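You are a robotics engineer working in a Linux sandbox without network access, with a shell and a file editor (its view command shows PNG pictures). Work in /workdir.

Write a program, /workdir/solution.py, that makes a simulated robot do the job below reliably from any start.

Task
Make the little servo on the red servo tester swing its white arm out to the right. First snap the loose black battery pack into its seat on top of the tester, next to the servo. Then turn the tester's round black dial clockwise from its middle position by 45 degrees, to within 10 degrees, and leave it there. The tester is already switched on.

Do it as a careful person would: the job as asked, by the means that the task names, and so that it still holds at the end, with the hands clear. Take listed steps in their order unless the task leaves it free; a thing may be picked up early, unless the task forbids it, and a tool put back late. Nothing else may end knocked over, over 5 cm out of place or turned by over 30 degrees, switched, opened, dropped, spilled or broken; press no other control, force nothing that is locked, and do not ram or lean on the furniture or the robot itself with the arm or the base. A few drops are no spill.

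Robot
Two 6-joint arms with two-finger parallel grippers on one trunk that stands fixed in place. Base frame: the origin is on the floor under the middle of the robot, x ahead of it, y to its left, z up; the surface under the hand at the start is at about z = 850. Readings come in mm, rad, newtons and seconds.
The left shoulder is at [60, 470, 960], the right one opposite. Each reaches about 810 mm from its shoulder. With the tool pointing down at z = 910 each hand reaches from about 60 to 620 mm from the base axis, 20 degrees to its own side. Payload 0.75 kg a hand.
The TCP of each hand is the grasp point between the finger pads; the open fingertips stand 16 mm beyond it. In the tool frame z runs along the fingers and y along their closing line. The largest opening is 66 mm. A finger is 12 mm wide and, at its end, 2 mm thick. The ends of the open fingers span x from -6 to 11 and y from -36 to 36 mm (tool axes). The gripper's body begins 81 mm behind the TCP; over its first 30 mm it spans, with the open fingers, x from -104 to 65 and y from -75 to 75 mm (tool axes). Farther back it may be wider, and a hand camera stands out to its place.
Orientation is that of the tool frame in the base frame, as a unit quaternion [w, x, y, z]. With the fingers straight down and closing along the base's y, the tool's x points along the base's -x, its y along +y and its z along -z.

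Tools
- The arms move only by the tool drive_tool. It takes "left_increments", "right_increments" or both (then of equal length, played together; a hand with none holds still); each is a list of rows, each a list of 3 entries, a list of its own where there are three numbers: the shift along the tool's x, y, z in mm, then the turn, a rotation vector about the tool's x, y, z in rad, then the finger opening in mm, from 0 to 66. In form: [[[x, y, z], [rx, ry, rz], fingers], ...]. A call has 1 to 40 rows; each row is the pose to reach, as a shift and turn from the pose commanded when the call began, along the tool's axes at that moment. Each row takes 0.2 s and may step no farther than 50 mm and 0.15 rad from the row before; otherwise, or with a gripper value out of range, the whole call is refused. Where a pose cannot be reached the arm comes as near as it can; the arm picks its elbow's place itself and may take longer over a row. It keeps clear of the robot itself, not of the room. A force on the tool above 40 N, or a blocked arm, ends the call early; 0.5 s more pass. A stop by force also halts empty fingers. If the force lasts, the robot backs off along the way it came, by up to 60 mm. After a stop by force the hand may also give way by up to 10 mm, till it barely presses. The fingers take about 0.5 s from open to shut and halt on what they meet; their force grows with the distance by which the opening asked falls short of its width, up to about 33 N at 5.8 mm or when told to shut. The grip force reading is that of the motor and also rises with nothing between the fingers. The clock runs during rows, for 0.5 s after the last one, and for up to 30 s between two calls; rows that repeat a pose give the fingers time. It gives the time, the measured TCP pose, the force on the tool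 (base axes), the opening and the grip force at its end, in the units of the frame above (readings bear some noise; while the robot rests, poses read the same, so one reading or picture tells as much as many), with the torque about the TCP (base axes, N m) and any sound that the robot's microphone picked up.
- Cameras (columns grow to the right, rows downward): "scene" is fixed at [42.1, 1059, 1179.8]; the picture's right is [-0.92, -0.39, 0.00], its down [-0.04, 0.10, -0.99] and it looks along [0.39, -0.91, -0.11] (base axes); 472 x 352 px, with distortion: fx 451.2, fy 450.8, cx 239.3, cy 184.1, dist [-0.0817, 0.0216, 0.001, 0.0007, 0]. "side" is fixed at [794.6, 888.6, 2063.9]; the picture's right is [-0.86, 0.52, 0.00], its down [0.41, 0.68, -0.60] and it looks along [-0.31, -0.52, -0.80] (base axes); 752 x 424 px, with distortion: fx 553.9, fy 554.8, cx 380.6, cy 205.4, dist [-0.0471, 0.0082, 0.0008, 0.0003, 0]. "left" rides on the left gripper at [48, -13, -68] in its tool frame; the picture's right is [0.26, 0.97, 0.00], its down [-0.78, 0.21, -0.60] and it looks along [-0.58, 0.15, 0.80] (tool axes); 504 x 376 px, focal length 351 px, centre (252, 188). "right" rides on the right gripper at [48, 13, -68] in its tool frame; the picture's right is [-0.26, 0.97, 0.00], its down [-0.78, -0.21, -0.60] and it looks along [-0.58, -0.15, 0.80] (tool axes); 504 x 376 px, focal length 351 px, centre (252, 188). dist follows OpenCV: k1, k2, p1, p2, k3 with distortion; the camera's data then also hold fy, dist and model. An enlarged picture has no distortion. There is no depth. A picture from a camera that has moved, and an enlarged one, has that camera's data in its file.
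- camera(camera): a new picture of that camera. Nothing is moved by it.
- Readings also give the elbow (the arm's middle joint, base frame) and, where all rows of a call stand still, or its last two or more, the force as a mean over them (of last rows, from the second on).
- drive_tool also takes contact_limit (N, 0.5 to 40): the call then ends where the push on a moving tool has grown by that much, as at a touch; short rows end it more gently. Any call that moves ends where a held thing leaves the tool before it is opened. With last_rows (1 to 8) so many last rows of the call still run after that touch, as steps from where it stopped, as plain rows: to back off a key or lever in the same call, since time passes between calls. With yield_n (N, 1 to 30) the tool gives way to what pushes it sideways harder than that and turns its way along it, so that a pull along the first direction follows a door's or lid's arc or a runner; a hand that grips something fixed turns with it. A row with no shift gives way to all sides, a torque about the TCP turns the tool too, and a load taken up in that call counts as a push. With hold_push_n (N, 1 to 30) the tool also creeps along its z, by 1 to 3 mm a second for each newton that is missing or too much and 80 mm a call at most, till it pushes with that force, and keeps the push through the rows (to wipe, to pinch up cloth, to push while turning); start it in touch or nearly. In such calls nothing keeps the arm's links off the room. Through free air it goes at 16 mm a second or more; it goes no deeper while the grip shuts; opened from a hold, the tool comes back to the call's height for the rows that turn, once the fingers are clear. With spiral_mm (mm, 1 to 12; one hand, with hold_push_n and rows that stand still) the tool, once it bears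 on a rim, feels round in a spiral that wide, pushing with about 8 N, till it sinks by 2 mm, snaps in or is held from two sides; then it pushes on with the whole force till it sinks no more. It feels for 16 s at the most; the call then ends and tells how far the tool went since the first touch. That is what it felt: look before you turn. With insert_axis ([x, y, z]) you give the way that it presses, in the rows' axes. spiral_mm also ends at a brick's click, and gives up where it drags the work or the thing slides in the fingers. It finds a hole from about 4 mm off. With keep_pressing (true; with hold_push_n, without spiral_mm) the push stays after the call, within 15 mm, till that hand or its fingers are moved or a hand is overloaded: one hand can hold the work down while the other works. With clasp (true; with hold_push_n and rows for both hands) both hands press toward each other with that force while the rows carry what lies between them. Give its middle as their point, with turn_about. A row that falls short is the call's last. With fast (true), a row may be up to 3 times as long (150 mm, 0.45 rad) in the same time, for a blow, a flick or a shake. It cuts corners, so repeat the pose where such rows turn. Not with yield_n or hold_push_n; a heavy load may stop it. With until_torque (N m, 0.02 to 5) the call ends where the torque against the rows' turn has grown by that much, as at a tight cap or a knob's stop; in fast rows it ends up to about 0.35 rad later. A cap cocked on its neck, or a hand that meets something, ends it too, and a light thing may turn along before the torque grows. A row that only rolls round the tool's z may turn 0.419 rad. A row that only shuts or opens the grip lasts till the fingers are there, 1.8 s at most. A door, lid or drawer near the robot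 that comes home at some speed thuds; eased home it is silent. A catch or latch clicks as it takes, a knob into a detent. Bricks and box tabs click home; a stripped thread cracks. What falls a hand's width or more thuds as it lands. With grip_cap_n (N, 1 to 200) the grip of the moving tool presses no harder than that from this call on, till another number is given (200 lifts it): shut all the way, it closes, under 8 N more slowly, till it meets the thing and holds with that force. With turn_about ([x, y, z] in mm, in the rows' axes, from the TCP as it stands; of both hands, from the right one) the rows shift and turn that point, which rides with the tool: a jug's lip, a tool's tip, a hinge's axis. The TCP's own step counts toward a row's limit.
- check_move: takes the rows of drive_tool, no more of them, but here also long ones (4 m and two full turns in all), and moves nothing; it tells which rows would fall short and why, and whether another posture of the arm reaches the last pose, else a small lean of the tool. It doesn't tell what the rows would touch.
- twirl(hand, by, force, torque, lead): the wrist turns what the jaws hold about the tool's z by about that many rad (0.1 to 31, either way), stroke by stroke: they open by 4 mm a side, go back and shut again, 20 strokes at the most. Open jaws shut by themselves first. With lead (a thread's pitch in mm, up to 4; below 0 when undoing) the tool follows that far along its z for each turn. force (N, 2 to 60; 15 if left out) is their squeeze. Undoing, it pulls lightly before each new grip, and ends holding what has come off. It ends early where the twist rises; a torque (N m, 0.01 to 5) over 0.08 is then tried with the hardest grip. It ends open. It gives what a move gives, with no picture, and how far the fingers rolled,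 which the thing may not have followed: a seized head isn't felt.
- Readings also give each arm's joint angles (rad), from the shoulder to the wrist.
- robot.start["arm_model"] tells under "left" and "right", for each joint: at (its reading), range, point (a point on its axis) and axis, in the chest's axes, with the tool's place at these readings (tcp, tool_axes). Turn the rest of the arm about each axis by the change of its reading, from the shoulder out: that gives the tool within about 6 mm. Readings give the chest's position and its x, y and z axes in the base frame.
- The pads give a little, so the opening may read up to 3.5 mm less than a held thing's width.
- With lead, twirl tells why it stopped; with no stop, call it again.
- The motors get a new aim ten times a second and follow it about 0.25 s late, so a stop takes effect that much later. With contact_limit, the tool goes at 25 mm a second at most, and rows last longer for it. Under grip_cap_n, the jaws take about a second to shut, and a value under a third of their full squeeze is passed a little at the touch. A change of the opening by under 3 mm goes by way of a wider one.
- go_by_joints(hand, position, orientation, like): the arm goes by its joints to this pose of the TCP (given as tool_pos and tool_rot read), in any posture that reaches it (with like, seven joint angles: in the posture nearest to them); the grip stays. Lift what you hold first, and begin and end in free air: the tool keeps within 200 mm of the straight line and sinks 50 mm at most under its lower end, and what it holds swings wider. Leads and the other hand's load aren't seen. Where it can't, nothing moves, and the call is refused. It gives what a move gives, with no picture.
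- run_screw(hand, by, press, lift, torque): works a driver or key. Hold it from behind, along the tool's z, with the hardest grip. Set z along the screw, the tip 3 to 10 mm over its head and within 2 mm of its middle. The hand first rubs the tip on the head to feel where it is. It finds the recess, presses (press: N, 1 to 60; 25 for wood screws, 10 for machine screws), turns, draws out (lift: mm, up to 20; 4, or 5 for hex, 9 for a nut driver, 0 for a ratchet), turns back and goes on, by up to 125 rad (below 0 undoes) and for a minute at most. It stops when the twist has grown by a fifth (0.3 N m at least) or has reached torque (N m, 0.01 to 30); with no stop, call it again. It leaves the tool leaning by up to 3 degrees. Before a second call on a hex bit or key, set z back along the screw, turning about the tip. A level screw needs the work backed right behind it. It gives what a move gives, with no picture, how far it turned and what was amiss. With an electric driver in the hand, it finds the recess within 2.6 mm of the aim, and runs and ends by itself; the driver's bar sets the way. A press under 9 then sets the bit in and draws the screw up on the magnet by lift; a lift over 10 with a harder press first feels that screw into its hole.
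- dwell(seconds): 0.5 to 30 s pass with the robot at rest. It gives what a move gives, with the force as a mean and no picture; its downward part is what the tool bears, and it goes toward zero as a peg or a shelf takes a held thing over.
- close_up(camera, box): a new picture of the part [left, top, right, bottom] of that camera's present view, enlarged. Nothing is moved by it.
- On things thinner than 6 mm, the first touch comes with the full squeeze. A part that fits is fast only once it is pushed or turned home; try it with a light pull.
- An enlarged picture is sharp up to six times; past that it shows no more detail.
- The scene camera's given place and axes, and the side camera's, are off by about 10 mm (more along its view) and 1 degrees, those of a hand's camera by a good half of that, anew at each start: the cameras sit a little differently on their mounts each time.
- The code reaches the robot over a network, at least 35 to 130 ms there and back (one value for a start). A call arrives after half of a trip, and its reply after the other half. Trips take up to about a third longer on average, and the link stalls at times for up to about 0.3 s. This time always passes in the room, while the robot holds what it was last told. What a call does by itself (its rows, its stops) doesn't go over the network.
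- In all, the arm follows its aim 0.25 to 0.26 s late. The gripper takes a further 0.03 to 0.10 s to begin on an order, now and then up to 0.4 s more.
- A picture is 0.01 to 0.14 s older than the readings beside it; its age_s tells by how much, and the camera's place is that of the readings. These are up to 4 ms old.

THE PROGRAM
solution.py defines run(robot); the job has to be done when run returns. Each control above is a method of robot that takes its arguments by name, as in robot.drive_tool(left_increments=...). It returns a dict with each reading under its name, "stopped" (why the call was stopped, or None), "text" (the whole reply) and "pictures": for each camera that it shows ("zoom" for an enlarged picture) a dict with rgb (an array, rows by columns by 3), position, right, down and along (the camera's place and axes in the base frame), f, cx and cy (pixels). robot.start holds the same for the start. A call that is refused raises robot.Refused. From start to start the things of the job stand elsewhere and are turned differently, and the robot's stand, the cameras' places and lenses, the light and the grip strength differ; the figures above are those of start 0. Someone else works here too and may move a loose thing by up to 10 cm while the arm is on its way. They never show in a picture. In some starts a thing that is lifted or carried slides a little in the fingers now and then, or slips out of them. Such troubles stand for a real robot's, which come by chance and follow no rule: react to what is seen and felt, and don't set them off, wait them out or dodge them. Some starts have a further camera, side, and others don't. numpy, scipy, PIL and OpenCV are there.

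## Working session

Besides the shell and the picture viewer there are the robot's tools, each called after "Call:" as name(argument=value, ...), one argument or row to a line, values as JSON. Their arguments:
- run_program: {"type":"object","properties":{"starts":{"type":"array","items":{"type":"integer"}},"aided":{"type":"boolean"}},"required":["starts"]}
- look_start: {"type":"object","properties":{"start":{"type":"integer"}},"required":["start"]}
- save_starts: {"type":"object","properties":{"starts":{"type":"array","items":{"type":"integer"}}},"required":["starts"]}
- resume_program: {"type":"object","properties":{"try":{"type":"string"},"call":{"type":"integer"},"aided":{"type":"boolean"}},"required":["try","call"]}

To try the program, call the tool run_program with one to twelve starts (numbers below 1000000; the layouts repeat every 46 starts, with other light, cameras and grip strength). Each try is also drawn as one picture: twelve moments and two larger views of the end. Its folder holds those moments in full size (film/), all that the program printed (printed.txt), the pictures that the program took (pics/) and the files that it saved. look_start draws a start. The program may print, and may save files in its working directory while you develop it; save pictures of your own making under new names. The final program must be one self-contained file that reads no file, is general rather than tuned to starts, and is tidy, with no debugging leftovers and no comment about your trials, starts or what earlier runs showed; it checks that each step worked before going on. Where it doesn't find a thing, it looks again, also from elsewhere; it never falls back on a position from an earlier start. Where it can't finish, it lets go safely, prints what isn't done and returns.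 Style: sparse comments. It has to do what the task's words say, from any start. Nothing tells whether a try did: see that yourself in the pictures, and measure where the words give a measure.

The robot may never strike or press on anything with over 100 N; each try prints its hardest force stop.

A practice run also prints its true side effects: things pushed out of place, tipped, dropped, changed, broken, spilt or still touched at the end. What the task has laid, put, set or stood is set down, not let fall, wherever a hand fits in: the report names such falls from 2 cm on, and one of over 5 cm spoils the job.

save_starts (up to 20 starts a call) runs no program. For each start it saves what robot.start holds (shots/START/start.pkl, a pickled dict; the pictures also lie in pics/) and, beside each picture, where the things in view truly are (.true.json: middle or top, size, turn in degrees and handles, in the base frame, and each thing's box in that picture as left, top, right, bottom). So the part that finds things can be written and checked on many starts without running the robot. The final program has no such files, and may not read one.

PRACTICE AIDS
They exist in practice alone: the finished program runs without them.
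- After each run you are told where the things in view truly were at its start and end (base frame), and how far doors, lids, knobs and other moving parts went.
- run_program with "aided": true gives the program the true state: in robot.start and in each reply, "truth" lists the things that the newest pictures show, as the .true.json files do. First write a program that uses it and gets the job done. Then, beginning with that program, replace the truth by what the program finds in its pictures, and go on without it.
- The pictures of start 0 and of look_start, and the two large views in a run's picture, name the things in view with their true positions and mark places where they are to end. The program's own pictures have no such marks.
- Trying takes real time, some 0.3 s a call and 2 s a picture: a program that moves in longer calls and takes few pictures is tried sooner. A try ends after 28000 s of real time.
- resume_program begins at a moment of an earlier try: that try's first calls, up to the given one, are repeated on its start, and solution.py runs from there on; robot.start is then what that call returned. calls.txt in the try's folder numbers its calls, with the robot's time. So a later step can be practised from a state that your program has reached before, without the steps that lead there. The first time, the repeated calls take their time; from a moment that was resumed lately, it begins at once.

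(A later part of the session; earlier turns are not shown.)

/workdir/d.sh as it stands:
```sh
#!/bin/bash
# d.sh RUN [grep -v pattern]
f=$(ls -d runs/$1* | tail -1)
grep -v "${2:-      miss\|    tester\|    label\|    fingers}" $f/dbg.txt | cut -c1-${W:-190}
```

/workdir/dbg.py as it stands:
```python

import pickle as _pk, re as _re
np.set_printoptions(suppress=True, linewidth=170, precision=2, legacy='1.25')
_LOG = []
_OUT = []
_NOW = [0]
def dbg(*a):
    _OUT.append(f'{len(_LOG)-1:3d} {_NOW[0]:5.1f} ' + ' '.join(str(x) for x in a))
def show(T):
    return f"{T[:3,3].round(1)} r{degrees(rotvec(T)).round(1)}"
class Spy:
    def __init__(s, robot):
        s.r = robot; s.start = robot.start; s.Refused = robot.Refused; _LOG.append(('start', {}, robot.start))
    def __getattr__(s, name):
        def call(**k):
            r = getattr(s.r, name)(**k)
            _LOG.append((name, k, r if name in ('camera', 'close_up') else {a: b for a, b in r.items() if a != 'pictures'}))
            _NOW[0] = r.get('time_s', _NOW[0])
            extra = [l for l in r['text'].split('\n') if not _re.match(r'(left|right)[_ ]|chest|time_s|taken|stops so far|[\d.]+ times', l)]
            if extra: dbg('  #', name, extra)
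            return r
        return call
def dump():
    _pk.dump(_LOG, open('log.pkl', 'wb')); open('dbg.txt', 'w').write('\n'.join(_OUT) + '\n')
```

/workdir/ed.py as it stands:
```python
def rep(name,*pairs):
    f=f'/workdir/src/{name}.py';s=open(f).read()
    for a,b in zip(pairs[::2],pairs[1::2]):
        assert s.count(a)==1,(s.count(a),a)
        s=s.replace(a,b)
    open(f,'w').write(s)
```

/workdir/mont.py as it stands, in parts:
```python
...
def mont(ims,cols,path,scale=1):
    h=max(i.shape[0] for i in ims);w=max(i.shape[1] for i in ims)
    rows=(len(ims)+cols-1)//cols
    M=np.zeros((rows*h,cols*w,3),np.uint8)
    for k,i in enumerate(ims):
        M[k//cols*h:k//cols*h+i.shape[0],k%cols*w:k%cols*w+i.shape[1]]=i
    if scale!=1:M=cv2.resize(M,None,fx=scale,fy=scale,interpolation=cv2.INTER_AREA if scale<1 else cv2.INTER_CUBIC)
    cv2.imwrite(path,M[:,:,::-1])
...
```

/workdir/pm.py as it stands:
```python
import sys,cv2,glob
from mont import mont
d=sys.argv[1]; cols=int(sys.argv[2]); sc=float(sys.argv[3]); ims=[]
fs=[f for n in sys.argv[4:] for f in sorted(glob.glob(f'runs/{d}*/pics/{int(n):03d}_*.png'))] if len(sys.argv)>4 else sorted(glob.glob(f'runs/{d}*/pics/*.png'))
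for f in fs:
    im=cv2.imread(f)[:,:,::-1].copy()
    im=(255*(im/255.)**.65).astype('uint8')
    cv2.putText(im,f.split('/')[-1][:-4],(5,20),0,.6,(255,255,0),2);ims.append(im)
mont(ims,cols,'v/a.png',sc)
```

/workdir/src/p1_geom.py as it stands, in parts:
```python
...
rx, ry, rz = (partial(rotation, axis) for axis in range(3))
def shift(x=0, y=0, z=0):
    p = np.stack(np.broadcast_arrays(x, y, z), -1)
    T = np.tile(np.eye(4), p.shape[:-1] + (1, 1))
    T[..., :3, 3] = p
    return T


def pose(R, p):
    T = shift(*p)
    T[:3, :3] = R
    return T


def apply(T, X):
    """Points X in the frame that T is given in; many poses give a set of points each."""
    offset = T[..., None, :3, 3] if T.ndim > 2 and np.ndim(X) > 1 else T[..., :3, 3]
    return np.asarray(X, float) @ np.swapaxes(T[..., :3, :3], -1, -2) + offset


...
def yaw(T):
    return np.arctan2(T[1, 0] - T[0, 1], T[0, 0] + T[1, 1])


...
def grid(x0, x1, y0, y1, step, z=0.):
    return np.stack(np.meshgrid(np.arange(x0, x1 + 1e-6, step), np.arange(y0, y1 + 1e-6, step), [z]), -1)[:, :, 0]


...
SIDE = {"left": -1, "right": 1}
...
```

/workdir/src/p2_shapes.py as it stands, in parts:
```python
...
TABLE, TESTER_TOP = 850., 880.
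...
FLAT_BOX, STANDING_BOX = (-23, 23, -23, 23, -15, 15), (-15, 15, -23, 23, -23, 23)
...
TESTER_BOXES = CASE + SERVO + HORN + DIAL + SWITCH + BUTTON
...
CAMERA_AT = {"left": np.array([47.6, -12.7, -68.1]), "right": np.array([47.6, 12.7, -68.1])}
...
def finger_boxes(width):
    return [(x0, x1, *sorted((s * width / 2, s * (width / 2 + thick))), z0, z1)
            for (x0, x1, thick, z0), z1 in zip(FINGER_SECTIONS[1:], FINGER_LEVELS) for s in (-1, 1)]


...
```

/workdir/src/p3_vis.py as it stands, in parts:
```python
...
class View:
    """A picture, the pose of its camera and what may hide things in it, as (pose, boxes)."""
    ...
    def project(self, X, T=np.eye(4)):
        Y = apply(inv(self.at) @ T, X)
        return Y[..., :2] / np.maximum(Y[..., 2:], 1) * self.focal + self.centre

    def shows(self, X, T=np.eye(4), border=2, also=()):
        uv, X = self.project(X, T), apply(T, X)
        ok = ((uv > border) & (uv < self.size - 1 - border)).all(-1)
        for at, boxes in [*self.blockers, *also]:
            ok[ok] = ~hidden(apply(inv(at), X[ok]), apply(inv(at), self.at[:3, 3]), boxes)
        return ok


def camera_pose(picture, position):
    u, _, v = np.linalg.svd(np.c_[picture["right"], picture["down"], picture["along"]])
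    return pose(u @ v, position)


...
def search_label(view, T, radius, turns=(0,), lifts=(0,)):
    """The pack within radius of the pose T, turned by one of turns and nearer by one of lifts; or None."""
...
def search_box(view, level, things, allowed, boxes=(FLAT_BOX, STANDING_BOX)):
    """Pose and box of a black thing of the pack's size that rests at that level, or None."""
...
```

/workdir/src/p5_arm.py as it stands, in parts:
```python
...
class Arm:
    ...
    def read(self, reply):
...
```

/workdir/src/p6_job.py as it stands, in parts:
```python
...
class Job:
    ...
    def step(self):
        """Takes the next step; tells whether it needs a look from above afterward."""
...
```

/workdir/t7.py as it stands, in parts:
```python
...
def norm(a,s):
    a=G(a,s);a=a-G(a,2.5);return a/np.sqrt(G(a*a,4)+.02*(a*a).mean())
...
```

```bash
cd /workdir; ls runs/016_start0 runs/016_start0/pics | head -100; cat t16.py; cat t18.py | head -50; cat shots/3/pics/*right*.true.json | head -60
```

```text
runs/016_start0:
calls.txt
dbg.txt
film
film.png
log.pkl
pics
printed.txt
solution.py

runs/016_start0/pics:
000_left.json
000_left.png
000_right.json
000_right.png
000_scene.json
000_scene.png
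000_side.json
000_side.png
009_right.json
009_right.png
012_right.json
012_right.png
013_zoom.json
013_zoom.png
019_left.json
019_left.png
021_left.json
021_left.png
032_left.json
032_left.png
035_left.json
035_left.png
041_right.json
041_right.png
043_right.json
043_right.png
044_zoom.json
044_zoom.png
047_right.json
047_right.png
048_zoom.json
048_zoom.png
051_right.json
051_right.png
057_right.json
057_right.png
060_right.json
060_right.png
061_zoom.json
061_zoom.png
065_right.json
065_right.png
067_right.json
067_right.png
069_right.json
069_right.png
075_right.json
075_right.png
077_right.json
077_right.png
083_right.json
083_right.png
087_right.json
087_right.png
091_right.json
091_right.png
103_right.json
103_right.png
105_right.json
105_right.png
106_zoom.json
106_zoom.png
110_right.json
110_right.png
112_right.json
112_right.png
114_right.json
114_right.png
119_right.json
119_right.png
121_right.json
121_right.png
126_right.json
126_right.png
130_right.json
130_right.png
140_right.json
140_right.png
141_zoom.json
141_zoom.png
142_zoom.json
142_zoom.png
144_right.json
144_right.png
146_right.json
146_right.png
147_zoom.json
147_zoom.png
157_right.json
import json,glob,time,sys
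from solution import *
def layout(i):
    T={}
    for f in glob.glob(f'shots/{i}/pics/*.true.json'):
        for t in json.load(open(f))['things']: T[t['name']]=t
    f=lambda t,z:shift(*t['centre'][:2],z)@rz(radians(t['yaw']))
    return f(T['servo tester'],880),f(T['battery pack'],865),T
def servo_room(T,things):
    room=np.full(len(SERVO_GRIPS),inf)
    for w in set(SERVO_OPENINGS): room[SERVO_OPENINGS==w]=room_cost(T@SERVO_GRIPS[SERVO_OPENINGS==w],things,w)
    return room
def plan(i,T,B,ty):
    t0=time.time();home=T;out=[]
    clutter=np.array([[506+d*.64,ty-62+d*.77,850] for d in (-22,0,22)]+[[570+a,ty+b,850] for a in(-25,0,25) for b in(-35,0,35)]+[[538,ty+135,850],[528,ty+62,850]])
    if not within_reach(T,False,8):
        room=servo_room(T,[(T,TESTER_BOXES),(B,[PACK_BOX])]);obst=np.vstack([clutter,apply(B,lattice([PACK_BOX],20))])
        for n,goal in enumerate(itertools.islice(nearer_places(home,False,18),300)):
            best=cheapest(room+both_hands(slide_costs,T,inv(T)@goal,8))
            if best and free_to_slide(T,goal,obst): break
        else: print(i,'NO DRAG',T[:2,3],degrees(yaw(T)));return
        k=best[1];out.append(f'drag {best[0]} side{GRIP_SIDE[k]} askew{degrees(GRIP_ASKEW[k]):.0f} lean{degrees(GRIP_LEAN[k]):.0f} n{n} {(goal-T)[:2,3]} {degrees(wrap(yaw(goal)-yaw(T))):.0f}');T=goal
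    wishes=both_hands(seat_costs,T,8);things=[(T,TESTER_BOXES)]
    P=lambda B:room_cost(B@GRASPS,things,60.)+both_hands(arm_cost,B@GRASPS,8)
    if not cheapest(P(B)+wishes):
        free=(norm(SPOTS[:,None]-clutter,axis=-1).min(1)>55)&(distance(SPOTS,T,CASE)>65)
        r=plan_set_down(SPOTS[free],15,B,P(B),GRASPS,wishes,things,23)
        if r is None: print(i,'NO SET');return
        out.append(f'move {r[0]} {r[2][:2,3]} {degrees(yaw(r[2])):.0f}');B=r[2]
    h,k=cheapest(P(B)+wishes);out.append(f'seat {h} {degrees(LEANS[k]):.0f} {(P(B)+wishes).min():.1f}')
    c=both_hands(stroke_costs,T,radians(-45),8);h,n,k=cheapest(c);out.append(f'dial {h} {5*(n+1)} lean{degrees(lean_of(DIAL_GRIPS[k])):.0f} {c.min():.1f}')
    if displacement(inv(home)@T)>1.1:
        room=servo_room(T,[(T,TESTER_BOXES+SWUNG_HORN),(T@SEATED,[PACK_BOX])])
        out.append('BACK '+str([bool(cheapest(room+both_hands(slide_costs,T,inv(T)@g,8))) for g in between(T,home,(1,.7,.55,.4))]))
    print(i,' | '.join(out),f'{time.time()-t0:.1f}s',flush=True)
if __name__=='__main__':
  for i in range(36):
    T,B,W=layout(i);plan(i,T,B,W['practice board']['centre'][1] if 'practice board' in W else T[1,3]+170)
import pickle,json,glob,time,sys
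exec(''.join(open(f).read() for f in ('src/p1_geom.py','dbg.py','src/p2_shapes.py','src/p3_vis.py')))
def tool_of(r,h): return pose(Rotation.from_quat(np.roll(r[h+'_tool_rot'],-1)).as_matrix(),r[h+'_tool_pos'])
def mkview(r,h):
    p=r['pictures'][h];tool=tool_of(r,h);v=View(p,camera_pose(p,apply(tool,CAMERA_AT[h])),[(tool,finger_boxes(66.))])
    o=fingers_offset(v,tool,blur(np.log(v.rgb.sum(2)+20),1));v.at[:3,3]=apply(tool,CAMERA_AT[h]-o);return v,tool
if __name__=='__main__':
  for i in range(int(sys.argv[1]),int(sys.argv[2])):
    s=pickle.load(open(f'shots/{i}/start.pkl','rb'))
    W={}
    for f in glob.glob(f'shots/{i}/pics/*.true.json'):
        for t in json.load(open(f))['things']: W[t['name']]=t
    for h in SIDE:
        _OUT.clear();v,tool=mkview(s,h);t0=time.time()
        T=search_tester(v,BARE_TESTER);t1=time.time()
        tt=W['servo tester'];TT=shift(*tt['centre'][:2],880)@rz(radians(tt['yaw']));vis=v.shows(grid(-60,60,-50,50,10),TT).mean()
        bb=W['battery pack'];BB=shift(*bb['centre'])@rz(radians(bb['yaw']));visb=v.shows(grid(-24,24,-24,24,8,15),BB).mean()
        msg=f'{i} {h[0]} vis {vis:.2f} '
        if T is not None:
            C=levelling(T,tool[:3,3],880);v.at=C@v.at;v.blockers=[(C@tool,finger_boxes(66.))];T=C@T;msg+=f'T err {(T-TT)[:2,3].round()} {degrees(wrap(yaw(T)-yaw(TT))):.0f} '
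        msg+=str(max([o.split(']')[-1] for o in _OUT if 'tester' in o],default=''))
        b=search_box(v,TABLE,[] if T is None else [(T,TESTER_BOXES)])
        msg+=f' | pack vis {visb:.2f} '+('-' if b is None else f'{(b[0]-BB)[:2,3].round()} {degrees(yaw(b[0]))%90:.0f}')+_OUT[-1][9:].replace('array','').replace('np.float32','').replace('np.float64','')+f' {t1-t0:.1f} {time.time()-t1:.1f}'
        print(msg,flush=True)
{"time_s": 0.0, "things": [{"name": "servo tester", "centre": [485.0, -88.0, 884.0], "size": [136.0, 110.0, 69.0], "yaw": 161.0, "tilt": 0, "foot_top_z": [850.0, 919.0], "box": [352, 84, 443, 212]}, {"name": "servo angle dial", "centre": [529.0, -78.0, 889.0], "handles": [[529.0, -78.0, 891.0]], "moves": "turns", "axis": [0.0, 0.0, -1.0], "pivot": [529.0, -78.0, 880.0], "now": -0.0, "shut_open": [-90.0, 90.0], "box": [415, 170, 440, 195]}, {"name": "sweep button", "centre": [454.0, -48.0, 883.0], "handles": [[454.0, -48.0, 886.0]], "moves": "slides", "axis": [0.0, 0.0, -1.0], "now": -0.0, "shut_open": [0.0, 3.0]}, {"name": "servo tester switch", "centre": [488.0, -60.0, 882.0], "handles": [[488.0, -60.0, 886.0]], "moves": "turns", "axis": [0.95, -0.32, 0.0], "pivot": [488.0, -60.0, 882.0], "now": 12.0, "shut_open": [-12.0, 12.0]}, {"name": "servo horn", "centre": [501.0, -129.0, 921.0], "moves": "turns", "axis": [0.0, 0.0, -1.0], "pivot": [503.0, -122.0, 919.0], "now": -0.0, "shut_open": [-92.0, 92.0], "box": [373, 188, 405, 198]}, {"name": "jumper wire", "centre": [506.0, 28.0, 852.0], "size": [37.0, 11.0, 5.0], "yaw": 50.0, "tilt": 0, "foot_top_z": [850.0, 854.0]}, {"name": "battery pack", "centre": [450.0, -250.0, 865.0], "size": [44.0, 48.0, 30.0], "yaw": -90.0, "tilt": 0, "foot_top_z": [850.0, 880.0], "box": [243, 134, 291, 187]}, {"name": "jumper wire",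 "centre": [529.0, 151.0, 852.0], "size": [37.0, 11.0, 5.0], "yaw": -55.0, "tilt": 0, "foot_top_z": [850.0, 854.0]}, {"name": "practice board", "centre": [570.0, 90.0, 858.0], "size": [84.0, 56.0, 16.0], "yaw": -86.0, "tilt": 0, "foot_top_z": [850.0, 866.0]}, {"name": "flux brush", "centre": [538.0, 225.0, 866.0], "size": [64.0, 30.0, 32.0], "yaw": -32.0, "tilt": 0, "foot_top_z": [850.0, 882.0]}, {"name": "jumper wire", "centre": [569.0, 179.0, 852.0], "size": [37.0, 11.0, 5.0], "yaw": -15.0, "tilt": 0, "foot_top_z": [850.0, 854.0]}, {"name": "alcohol dispenser dish", "centre": [550.0, 300.0, 950.0], "moves": "slides", "axis": [0.0, 0.0, -1.0], "now": -0.0, "shut_open": [0.0, 7.0]}, {"name": "three-way terminal block", "centre": [628.0, 115.0, 857.0], "size": [15.0, 10.0, 14.0], "yaw": -62.0, "tilt": 0, "foot_top_z": [850.0, 864.0]}, {"name": "alcohol dispenser", "centre": [550.0, 300.0, 894.0], "size": [60.0, 60.0, 88.0], "yaw": -90.0, "tilt": 0, "foot_top_z": [850.0, 938.0]}]}
```

```bash
cd /workdir; cat mont.py; python3 pm.py 016_start0 3 0.9 9 12 35 41 43 44 47 48 87
```

```text
import pickle,numpy as np,cv2,sys
def mont(ims,cols,path,scale=1):
    h=max(i.shape[0] for i in ims);w=max(i.shape[1] for i in ims)
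    rows=(len(ims)+cols-1)//cols
    M=np.zeros((rows*h,cols*w,3),np.uint8)
    for k,i in enumerate(ims):
        M[k//cols*h:k//cols*h+i.shape[0],k%cols*w:k%cols*w+i.shape[1]]=i
    if scale!=1:M=cv2.resize(M,None,fx=scale,fy=scale,interpolation=cv2.INTER_AREA if scale<1 else cv2.INTER_CUBIC)
    cv2.imwrite(path,M[:,:,::-1])
if __name__=='__main__':
    for nm,rg in (('a',range(1,7)),('b',range(7,13))):
        ims=[]
        for i in rg:
            s=pickle.load(open(f'shots/{i}/start.pkl','rb'))
            for c in ('left','right'):
                im=s['pictures'][c]['rgb'].copy();cv2.putText(im,f'{i}{c}',(5,20),0,.6,(255,255,0),2);ims.append(im)
        mont(ims,4,f'v/{nm}.png')
```

View /workdir/v/a.png

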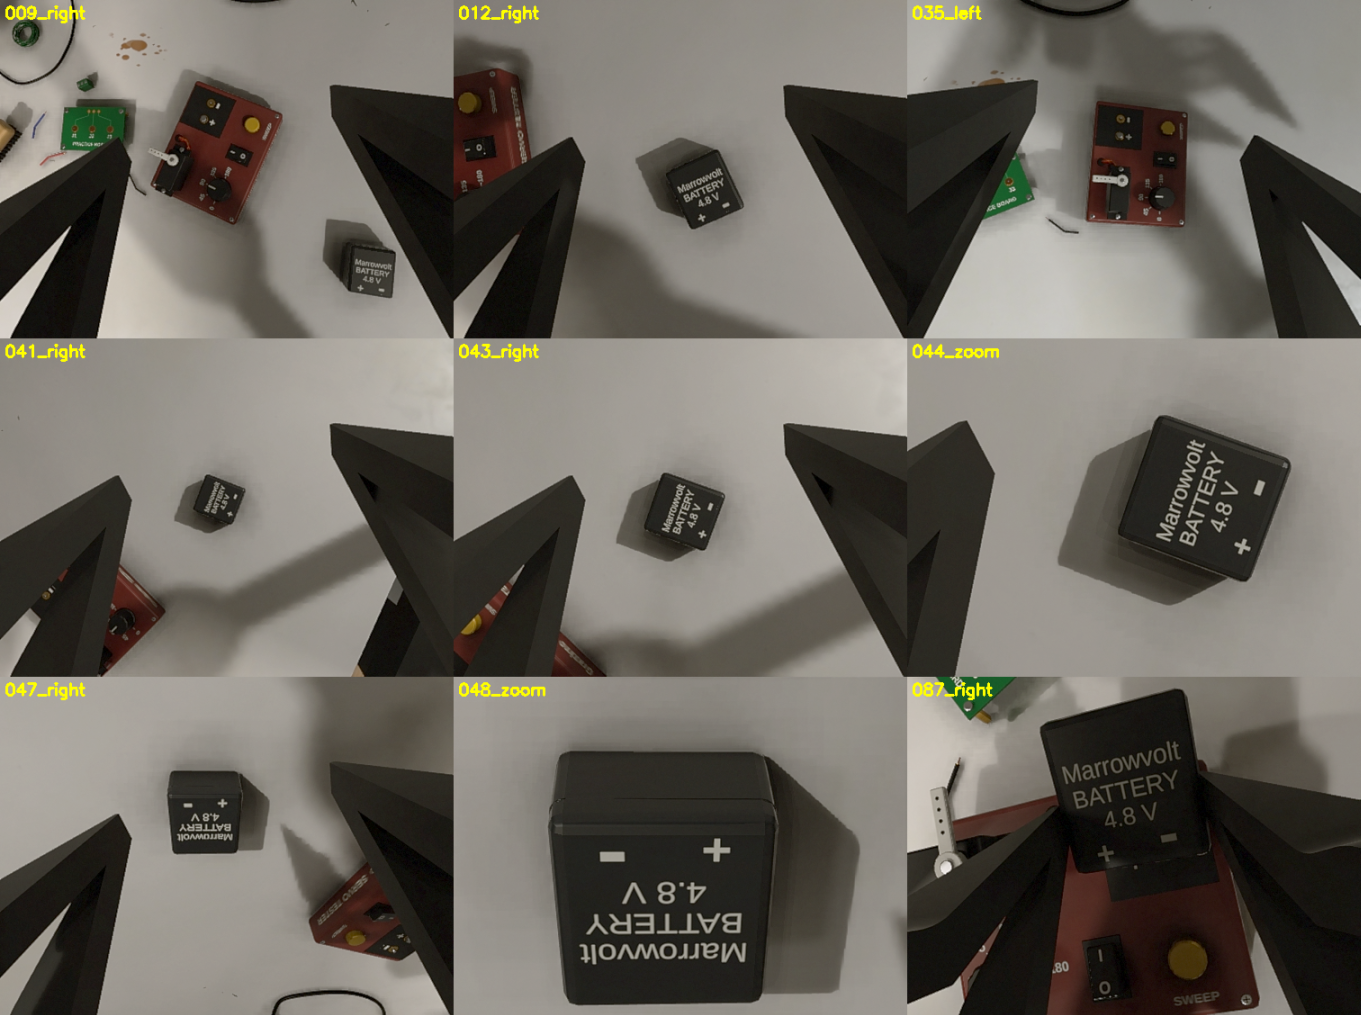

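```bash
cd /workdir; cat > mkset.py <<'EOF'
# collect views in which the label gives the pack's pose
import pickle,json,glob,sys
exec(''.join(open(f).read() for f in ('src/p1_geom.py','dbg.py','src/p2_shapes.py','src/p3_vis.py')))
def tool_of(r,h): return pose(Rotation.from_quat(np.roll(r[h+'_tool_rot'],-1)).as_matrix(),r[h+'_tool_pos'])
def truth(i):
    W={}
    for f in glob.glob(f'shots/{i}/pics/*.true.json'):
        for t in json.load(open(f))['things']: W[t['name']]=t
    return W
out=[]
def add(name,r,h,B,T):
    p=r['pictures'][h];tool=tool_of(r,h);v=View(p,camera_pose(p,apply(tool,CAMERA_AT[h])),[(tool,finger_boxes(66.))])
    if v.shows(grid(-24,24,-24,24,8,15),B).mean()<.7 or r[h+'_width']<58: return
    L=search_label(v,B,45,(-8,0,8),(-20,0,20))
    if L is None: print(name,'no label');return
    eye=v.at[:3,3];top=apply(L,[0,0,15]);q=eye+(top-eye)*(880-eye[2])/(top[2]-eye[2])
    if abs(top[2]-880)>25: print(name,'z',top[2]);return
    out.append((name,p,v.at,v.blockers,shift(q[0],q[1],865)@rz(yaw(L)),T))
for i in range(36):
    s=pickle.load(open(f'shots/{i}/start.pkl','rb'));W=truth(i)
    B=shift(*W['battery pack']['centre'])@rz(radians(W['battery pack']['yaw']));T=shift(*W['servo tester']['centre'][:2],880)@rz(radians(W['servo tester']['yaw']))
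    for h in SIDE: add(f's{i}{h[0]}',s,h,B,T)
for f in sorted(glob.glob('runs/*/log.pkl')):
    n=f.split('/')[1];i=int(n.split('start')[1])%46
    if int(n[:3])<13 or i>35: continue
    W=truth(i);B=shift(*W['battery pack']['centre'])@rz(radians(W['battery pack']['yaw']));T=shift(*W['servo tester']['centre'][:2],880)@rz(radians(W['servo tester']['yaw']))
    for k,(c,a,r) in enumerate(pickle.load(open(f,'rb'))):
        if c=='camera': add(f'{n[:3]}_{i}_{k}',r,a['camera'],B,T)
print(len(out));pickle.dump(out,open('v/set.pkl','wb'))
EOF
time python3 mkset.py 2>&1 | tail -30
cat > t20.py <<'EOF'
import pickle,sys,time
exec(''.join(open(f).read() for f in ('src/p1_geom.py','dbg.py','src/p2_shapes.py','src/p3_vis.py')))
res=[]
for name,p,at,bl,B,T in pickle.load(open('v/set.pkl','rb')):
    v=View(p,at,bl);_OUT.clear()
    r=search_box(v,TABLE,[(T,TESTER_BOXES)],lambda X:norm((X-B[:3,3])[...,:2],axis=-1)<60)
    if r is None: res.append(f'{name}:none');continue
    e=norm((r[0]-B)[:2,3]);a=abs((degrees(yaw(r[0])-yaw(B))+45)%90-45)
    sc=_OUT[-1].split('boxes')[1].split(';')
    res.append(f'{name}:{e:.0f},{a:.0f},{sc[0].split()[0]}/{sc[1].split()[0]}'+('S' if r[1]!=FLAT_BOX else ''))
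print('  '.join(res));print(sum('S' in r for r in res),sum('none' in r for r in res),len(res))
EOF
time python3 t20.py
```

```text
s1r no label
s30r no label
Traceback (most recent call last):
  File "/workdir/mkset.py", line 28, in <module>
    if c=='camera': add(f'{n[:3]}_{i}_{k}',r,a['camera'],B,T)
                    ~~~^^^^^^^^^^^^^^^^^^^^^^^^^^^^^^^^^^^^^^
  File "/workdir/mkset.py", line 12, in add
    p=r['pictures'][h];tool=tool_of(r,h);v=View(p,camera_pose(p,apply(tool,CAMERA_AT[h])),[(tool,finger_boxes(66.))])
                            ~~~~~~~^^^^^
  File "/workdir/mkset.py", line 4, in tool_of
    def tool_of(r,h): return pose(Rotation.from_quat(np.roll(r[h+'_tool_rot'],-1)).as_matrix(),r[h+'_tool_pos'])
                                                             ~^^^^^^^^^^^^^^^
KeyError: 'right_tool_rot'
real	0m14.983s
user	0m10.113s
sys	0m0.818s
Traceback (most recent call last):
  File "/workdir/t20.py", line 4, in <module>
    for name,p,at,bl,B,T in pickle.load(open('v/set.pkl','rb')):
                                        ~~~~^^^^^^^^^^^^^^^^^^
FileNotFoundError: [Errno 2] No such file or directory: 'v/set.pkl'

real	0m1.658s
user	0m1.186s
sys	0m0.130s
```

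```bash
cd /workdir; python3 - <<'EOF'
s=open('mkset.py').read()
s=s.replace("        if c=='camera': add(f'{n[:3]}_{i}_{k}',r,a['camera'],B,T)","        if 'left_tool_pos' in r: last=r\n        if c=='camera': add(f'{n[:3]}_{i}_{k}',{**last,'pictures':r['pictures']},a['camera'],B,T)")
open('mkset.py','w').write(s)
EOF
time python3 mkset.py 2>&1 | tail -30 | tr '\n' ';'; time python3 t20.py
```

```text
s1r no label;s30r no label;013_3_19 no label;013_3_31 no label;013_3_43 no label;013_3_55 no label;013_3_67 no label;013_3_79 no label;013_3_91 no label;013_3_103 no label;48;s0r:1,4,0.99/0.94  s2r:none  s3r:8,2,0.96/0.70S  s4r:11,1,0.90/0.57S  s5r:8,4,0.95/0.92S  s6r:0,2,0.98/0.86  s7r:8,9,0.96/0.64S  s8r:7,5,0.70/0.69  s9r:9,7,0.94/0.71S  s10r:10,4,0.91/0.69S  s12r:2,8,0.92/0.61  s14r:11,1,0.91/0.49S  s15r:10,3,0.81/0.67S  s17r:16,1,0.61/0.53S  s18r:11,2,0.71/0.29S  s19r:6,1,0.96/0.92S  s20r:9,3,0.99/0.69S  s21r:10,1,0.91/0.89S  s22r:25,4,0.66/0.58  s23r:10,8,0.75/0.65S  s24r:23,4,0.65/0.63  s25r:10,3,0.94/0.89S  s26r:7,4,0.94/0.55S  s28r:9,1,0.94/0.86S  s31r:8,5,0.98/0.53S  s32r:0,1,1.00/0.90  s33r:3,2,0.71/0.66  s34r:9,6,1.00/0.95S  s35r:9,8,0.91/0.72S  014_3_8:1,0,0.86/0.71  014_3_18:8,9,0.65/0.57S  014_3_20:7,6,0.73/0.72S  016_0_8:9,4,0.72/0.62S  016_0_30:3,7,0.92/0.65  016_0_32:2,0,0.88/0.59  016_0_35:9,0,0.83/0.57S  016_0_38:2,1,0.87/0.61  016_0_42:35,6,0.81/0.64S  016_0_44:1,4,0.89/0.68  016_0_56:1,3,0.96/0.70  016_0_58:3,0,0.90/0.69  016_0_79:7,1,0.81/0.80  016_0_81:1,3,0.89/0.61  016_0_93:1,1,0.98/0.73  016_0_95:3,1,0.89/0.70  016_3_8:1,0,0.87/0.72  016_3_18:7,3,0.72/0.56S  016_3_20:1,2,0.75/0.75
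26 1 48
real	0m26.959s
user	0m19.260s
sys	0m1.413s

real	0m27.194s
user	0m17.067s
sys	0m1.244s
```

```bash
cd /workdir; cat > t21.py <<'EOF'
import pickle,sys,time
from mont import mont
exec(''.join(open(f).read() for f in ('src/p1_geom.py','dbg.py','src/p2_shapes.py','src/p3_vis.py')))
ims=[]
for name,p,at,bl,B,T in pickle.load(open('v/set.pkl','rb'))[:32]:
    v=View(p,at,bl)
    c=v.project([0,0,0],B);im=cv2.getRectSubPix(np.uint8(255*(v.rgb/255)**.6),(120,120),tuple(map(float,c)))
    im=cv2.resize(im,None,fx=1.5,fy=1.5,interpolation=cv2.INTER_CUBIC);cv2.putText(im,name,(3,14),0,.5,(255,255,0),1);ims.append(im)
mont(ims,8,'v/a.png')
EOF
python3 t21.py
```

```text
(no output)
```

View /workdir/v/a.png

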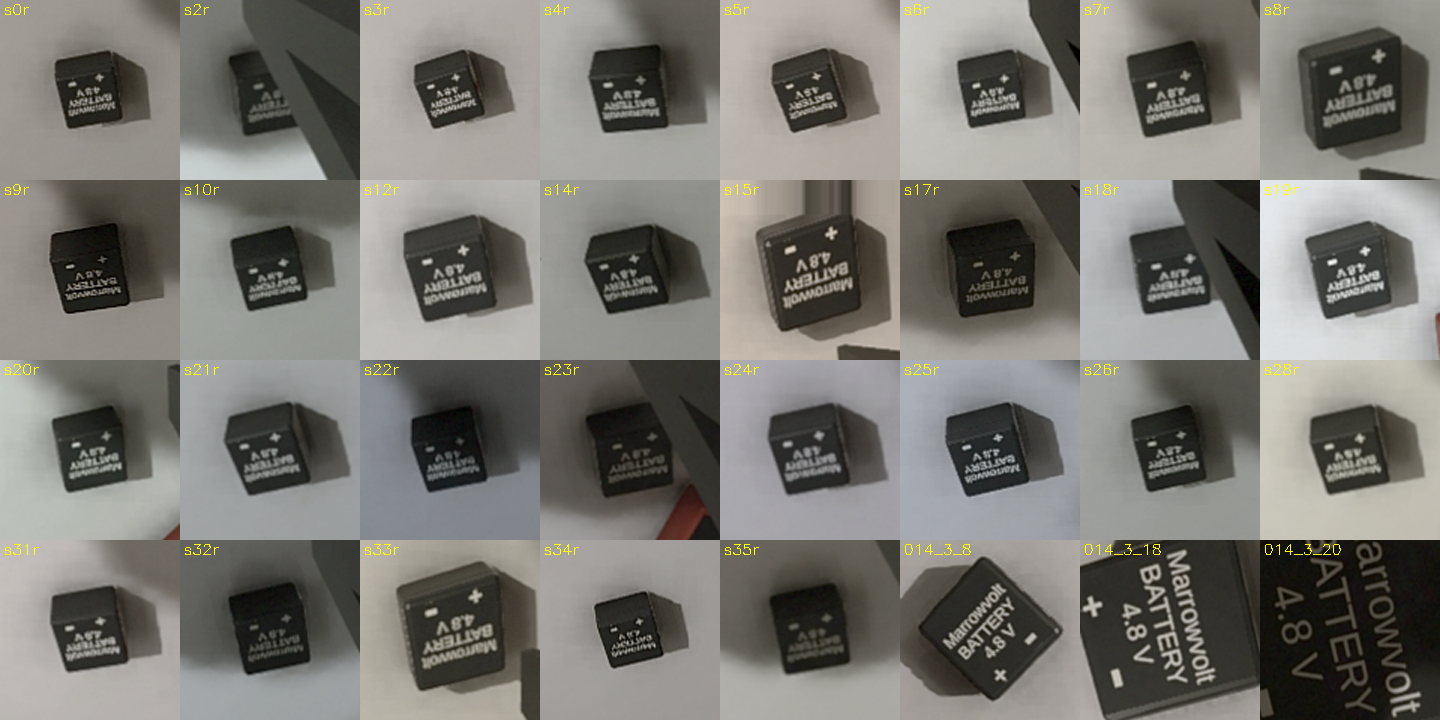

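```bash
cd /workdir; python3 - <<'EOF'
from ed import rep
rep('p3_vis',
'''    step = np.clip((outer - inner)[..., 0] / .7, -.5, 1) * (outer[..., 2] > .9) * (inner[..., 2] > .9)
    bright = np.clip(np.hstack([top, inner])[..., 0] / .4, 0, 1).mean(1)
    return step.mean(1) - np.maximum(bright - .1, 0) - 2 * top[..., 1].mean(1)
''','''    step = np.clip((outer - inner)[..., 0] / .45, -.5, 1) * (outer[..., 2] > .9) * (inner[..., 2] > .9)
    inside = np.hstack([top, inner])[..., 0]
    bright = np.clip((inside - np.minimum(np.median(inside, 1, keepdims=True) + .2, 0)) / .3, 0, 1).mean(1)
    return step.mean(1) - bright - 2 * top[..., 1].mean(1)
''',
'''    layers = np.float32(np.dstack([light.max(2) + 1.1, colour, clear]))
''','''    kernel = np.ones((int(4 * view.focal / (view.at[2, 3] - level)) * 2 + 1,) * 2)
    unprinted = cv2.morphologyEx(light.max(2), cv2.MORPH_OPEN, kernel)
    layers = np.float32(np.dstack([unprinted + 1.1, colour, clear]))
''')
EOF
time python3 t20.py
```

```text
s0r:1,4,0.89/0.83  s2r:none  s3r:6,0,0.87/0.86S  s4r:2,7,0.85/0.77  s5r:7,0,0.96/0.94S  s6r:2,4,0.86/0.71  s7r:1,5,0.84/0.82  s8r:7,1,0.69/0.58  s9r:2,3,0.99/0.93  s10r:10,0,0.87/0.86S  s12r:2,0,0.96/0.82  s14r:2,1,0.88/0.86  s15r:4,5,0.68/0.50S  s17r:12,15,0.55/0.47S  s18r:2,6,0.73/0.70  s19r:2,1,0.95/0.91  s20r:2,3,0.91/0.82  s21r:2,1,0.86/0.82  s22r:2,2,0.85/0.81  s23r:11,8,0.67/0.60S  s24r:2,8,0.81/0.78  s25r:2,5,0.92/0.87  s26r:2,4,0.90/0.85  s28r:8,1,0.80/0.79S  s31r:13,1,0.87/0.86S  s32r:2,1,0.94/0.81  s33r:10,4,0.68/0.63S  s34r:0,0,0.96/0.87  s35r:2,0,0.93/0.83  014_3_8:0,0,0.99/0.72  014_3_18:1,1,0.78/0.69  014_3_20:2,2,0.63/0.41  016_0_8:3,4,0.93/0.68  016_0_30:1,3,0.96/0.65  016_0_32:3,2,0.95/0.63  016_0_35:1,2,0.74/0.66  016_0_38:3,5,0.65/0.63  016_0_42:5,2,0.74/0.69  016_0_44:2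,2,0.92/0.67  016_0_56:1,3,0.87/0.61  016_0_58:2,2,0.84/0.46  016_0_79:5,1,0.82/0.67  016_0_81:1,3,0.93/0.69  016_0_93:1,3,0.84/0.63  016_0_95:1,1,0.85/0.48  016_3_8:0,0,0.98/0.71  016_3_18:1,1,0.79/0.69  016_3_20:1,2,0.62/0.39
9 1 48
real	0m26.830s
user	0m16.421s
sys	0m1.293s
```

```bash
cd /workdir; ./d.sh 016_start3 "      miss\|    fingers" | tail -42 | cut -c1-130; ls runs/016_start3/pics/*.png | tail -12 | tr '\n' ' '
```

```text
 25  59.6    held moved [-0.8  2.6  1.1] r[ 0.4 -1.1  0.1]
 28  71.7     label [ 443.2 -102.1  930. ] r[  0.4   3.9 165.5] 0.95
 28  71.7    held moved [ 0.1  0.1 -0.1] r[ 0.1 -0.  -0. ]
 28  71.7    past the pack [-0.1  0.9 -0. ] r[ 0.  -0.  -0.1] 0.89 16
 31  77.2   # drive_tool ['heard: snap']
 31  77.2   peck [0. 0.] [-2.   1.6  5.2] r[-0.  -0.1 -0.4] -> [-0.7  0.8  0.1] r[0.3 0.3 0.2] True
 37  85.8     tester [ 485.3 -107.8  876. ] r[ -0.6   5.7 164.6] 0.8 190
 37  85.8     tester [495.5 -96.3 898.4] r[-1.   0.2 72.5] 0.16 38
 37  85.8     tester [ 475.5 -126.   907.1] r[  8.5   1.9 133.2] 0.1 25
 37  85.8     tester [ 463.1 -126.7  872.8] r[  -9.8   10.4 -146.7] 0.15 37
 37  85.8     tester [ 541.  -123.5  872.6] r[  1.   -1.2 -14.5] 0.19 45
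 37  85.8   tester at [485.9 -89.5 880. ] r[  0.   -0.  164.7]
 38  85.8     label [ 440.8 -105.   890.5] r[  3.2   4.2 164.8] 0.99
 38  85.8   in seat [ 1.4  0.8 -4.5] r[ 3.1 -1.8  0.2]
 39  85.8     mark 1.0 2.32
 39  85.8   dial -0.1
 39  85.8 DIAL ('right', 6, 678) -45
 41  91.9     tester [487.  -95.7 879.1] r[  2.3   6.2 168.4] 0.43 51
 41  91.9     tester [500.8 -67.9 872.8] r[ 6.1 -6.2 54.7] 0.15 14
 41  91.9     tester [532.4 -76.5 870.3] r[  1.6   0.1 -46.3] 0.14 16
 41  91.9     tester [519.3 -59.  887.6] r[-5.8  3.1  3. ] 0.1 16
 41  91.9     tester [485.  -96.1 875.3] r[ -1.9  -0.2 166. ] 0.72 78
 41  91.9     tester [512.3 -44.7 876. ] r[ 5.1 -3.9 76.6] 0.08 13
 41  91.9    close right 80 252 3.0 jump [-0.8  6.5 -4.7] r[-0.3  1.3  1.3] q [ 0.55  0.77  0.72  0.27  1.5  -1.02]
 43  94.8     tester [487.  -96.3 876.8] r[ -2.2  -1.  166.3] 0.78 62
 43  94.8    close right 32 252 2.2 jump [-2.1 -0.3  1.5] r[-0.5  0.1  0.3] q [ 0.6   0.81  0.71  0.25  1.41 -1.01]
 44  94.8     mark 7.0 1.69
 44  94.8   dial 0.8
 47 100.9   gripped dial 22.5 10.0 off [-1.9 -0.5  1.6] r[ 0.4 -0.2 -0.2]
 48 104.7   turned -44 -> 44.3
 53 110.7     tester [487.7 -95.2 874.8] r[ -3.4   0.8 165.5] 0.68 46
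 53 110.7 TROUBLE the tester is not where it was
 60 130.2     tester [ 483.  -107.6  878. ] r[  0.3   5.4 164.3] 0.76 189
 60 130.2     tester [491.9 -95.8 895.6] r[ 2.7  0.5 68. ] 0.16 38
 60 130.2     tester [ 465.  -122.1  869.4] r[  -5.2   11.9 -151.2] 0.18 44
 60 130.2     tester [ 539.1 -123.8  872.2] r[  2.1   6.7 -14.7] 0.23 55
 60 130.2     tester [ 474.3 -128.3  907.2] r[  5.4   0.6 135.5] 0.1 26
 60 130.2   tester at [486.3 -90.7 880. ] r[  0.   -0.  164.4]
 61 130.2     label [ 442.1 -106.1  893.3] r[  1.5   4.9 164.4] 0.99
 61 130.2   in seat [ 0.4  0.7 -1.7] r[ 3.5 -0.6  0.1]
 62 130.2     mark 45.0 2.38
 62 130.2   dial 45.9
runs/016_start3/pics/033_right.png runs/016_start3/pics/037_right.png runs/016_start3/pics/049_right.png runs/016_start3/pics/050_zoom.png runs/016_start3/pics/051_zoom.png runs/016_start3/pics/054_right.png runs/016_start3/pics/056_right.png runs/016_start3/pics/057_zoom.png runs/016_start3/pics/069_right.png runs/016_start3/pics/078_right.png runs/016_start3/pics/079_zoom.png runs/016_start3/pics/080_zoom.png 
```

```bash
cd /workdir; python3 pm.py 016_start3 3 0.9 37 49 54 56 69 57
```

```text
(no output)
```

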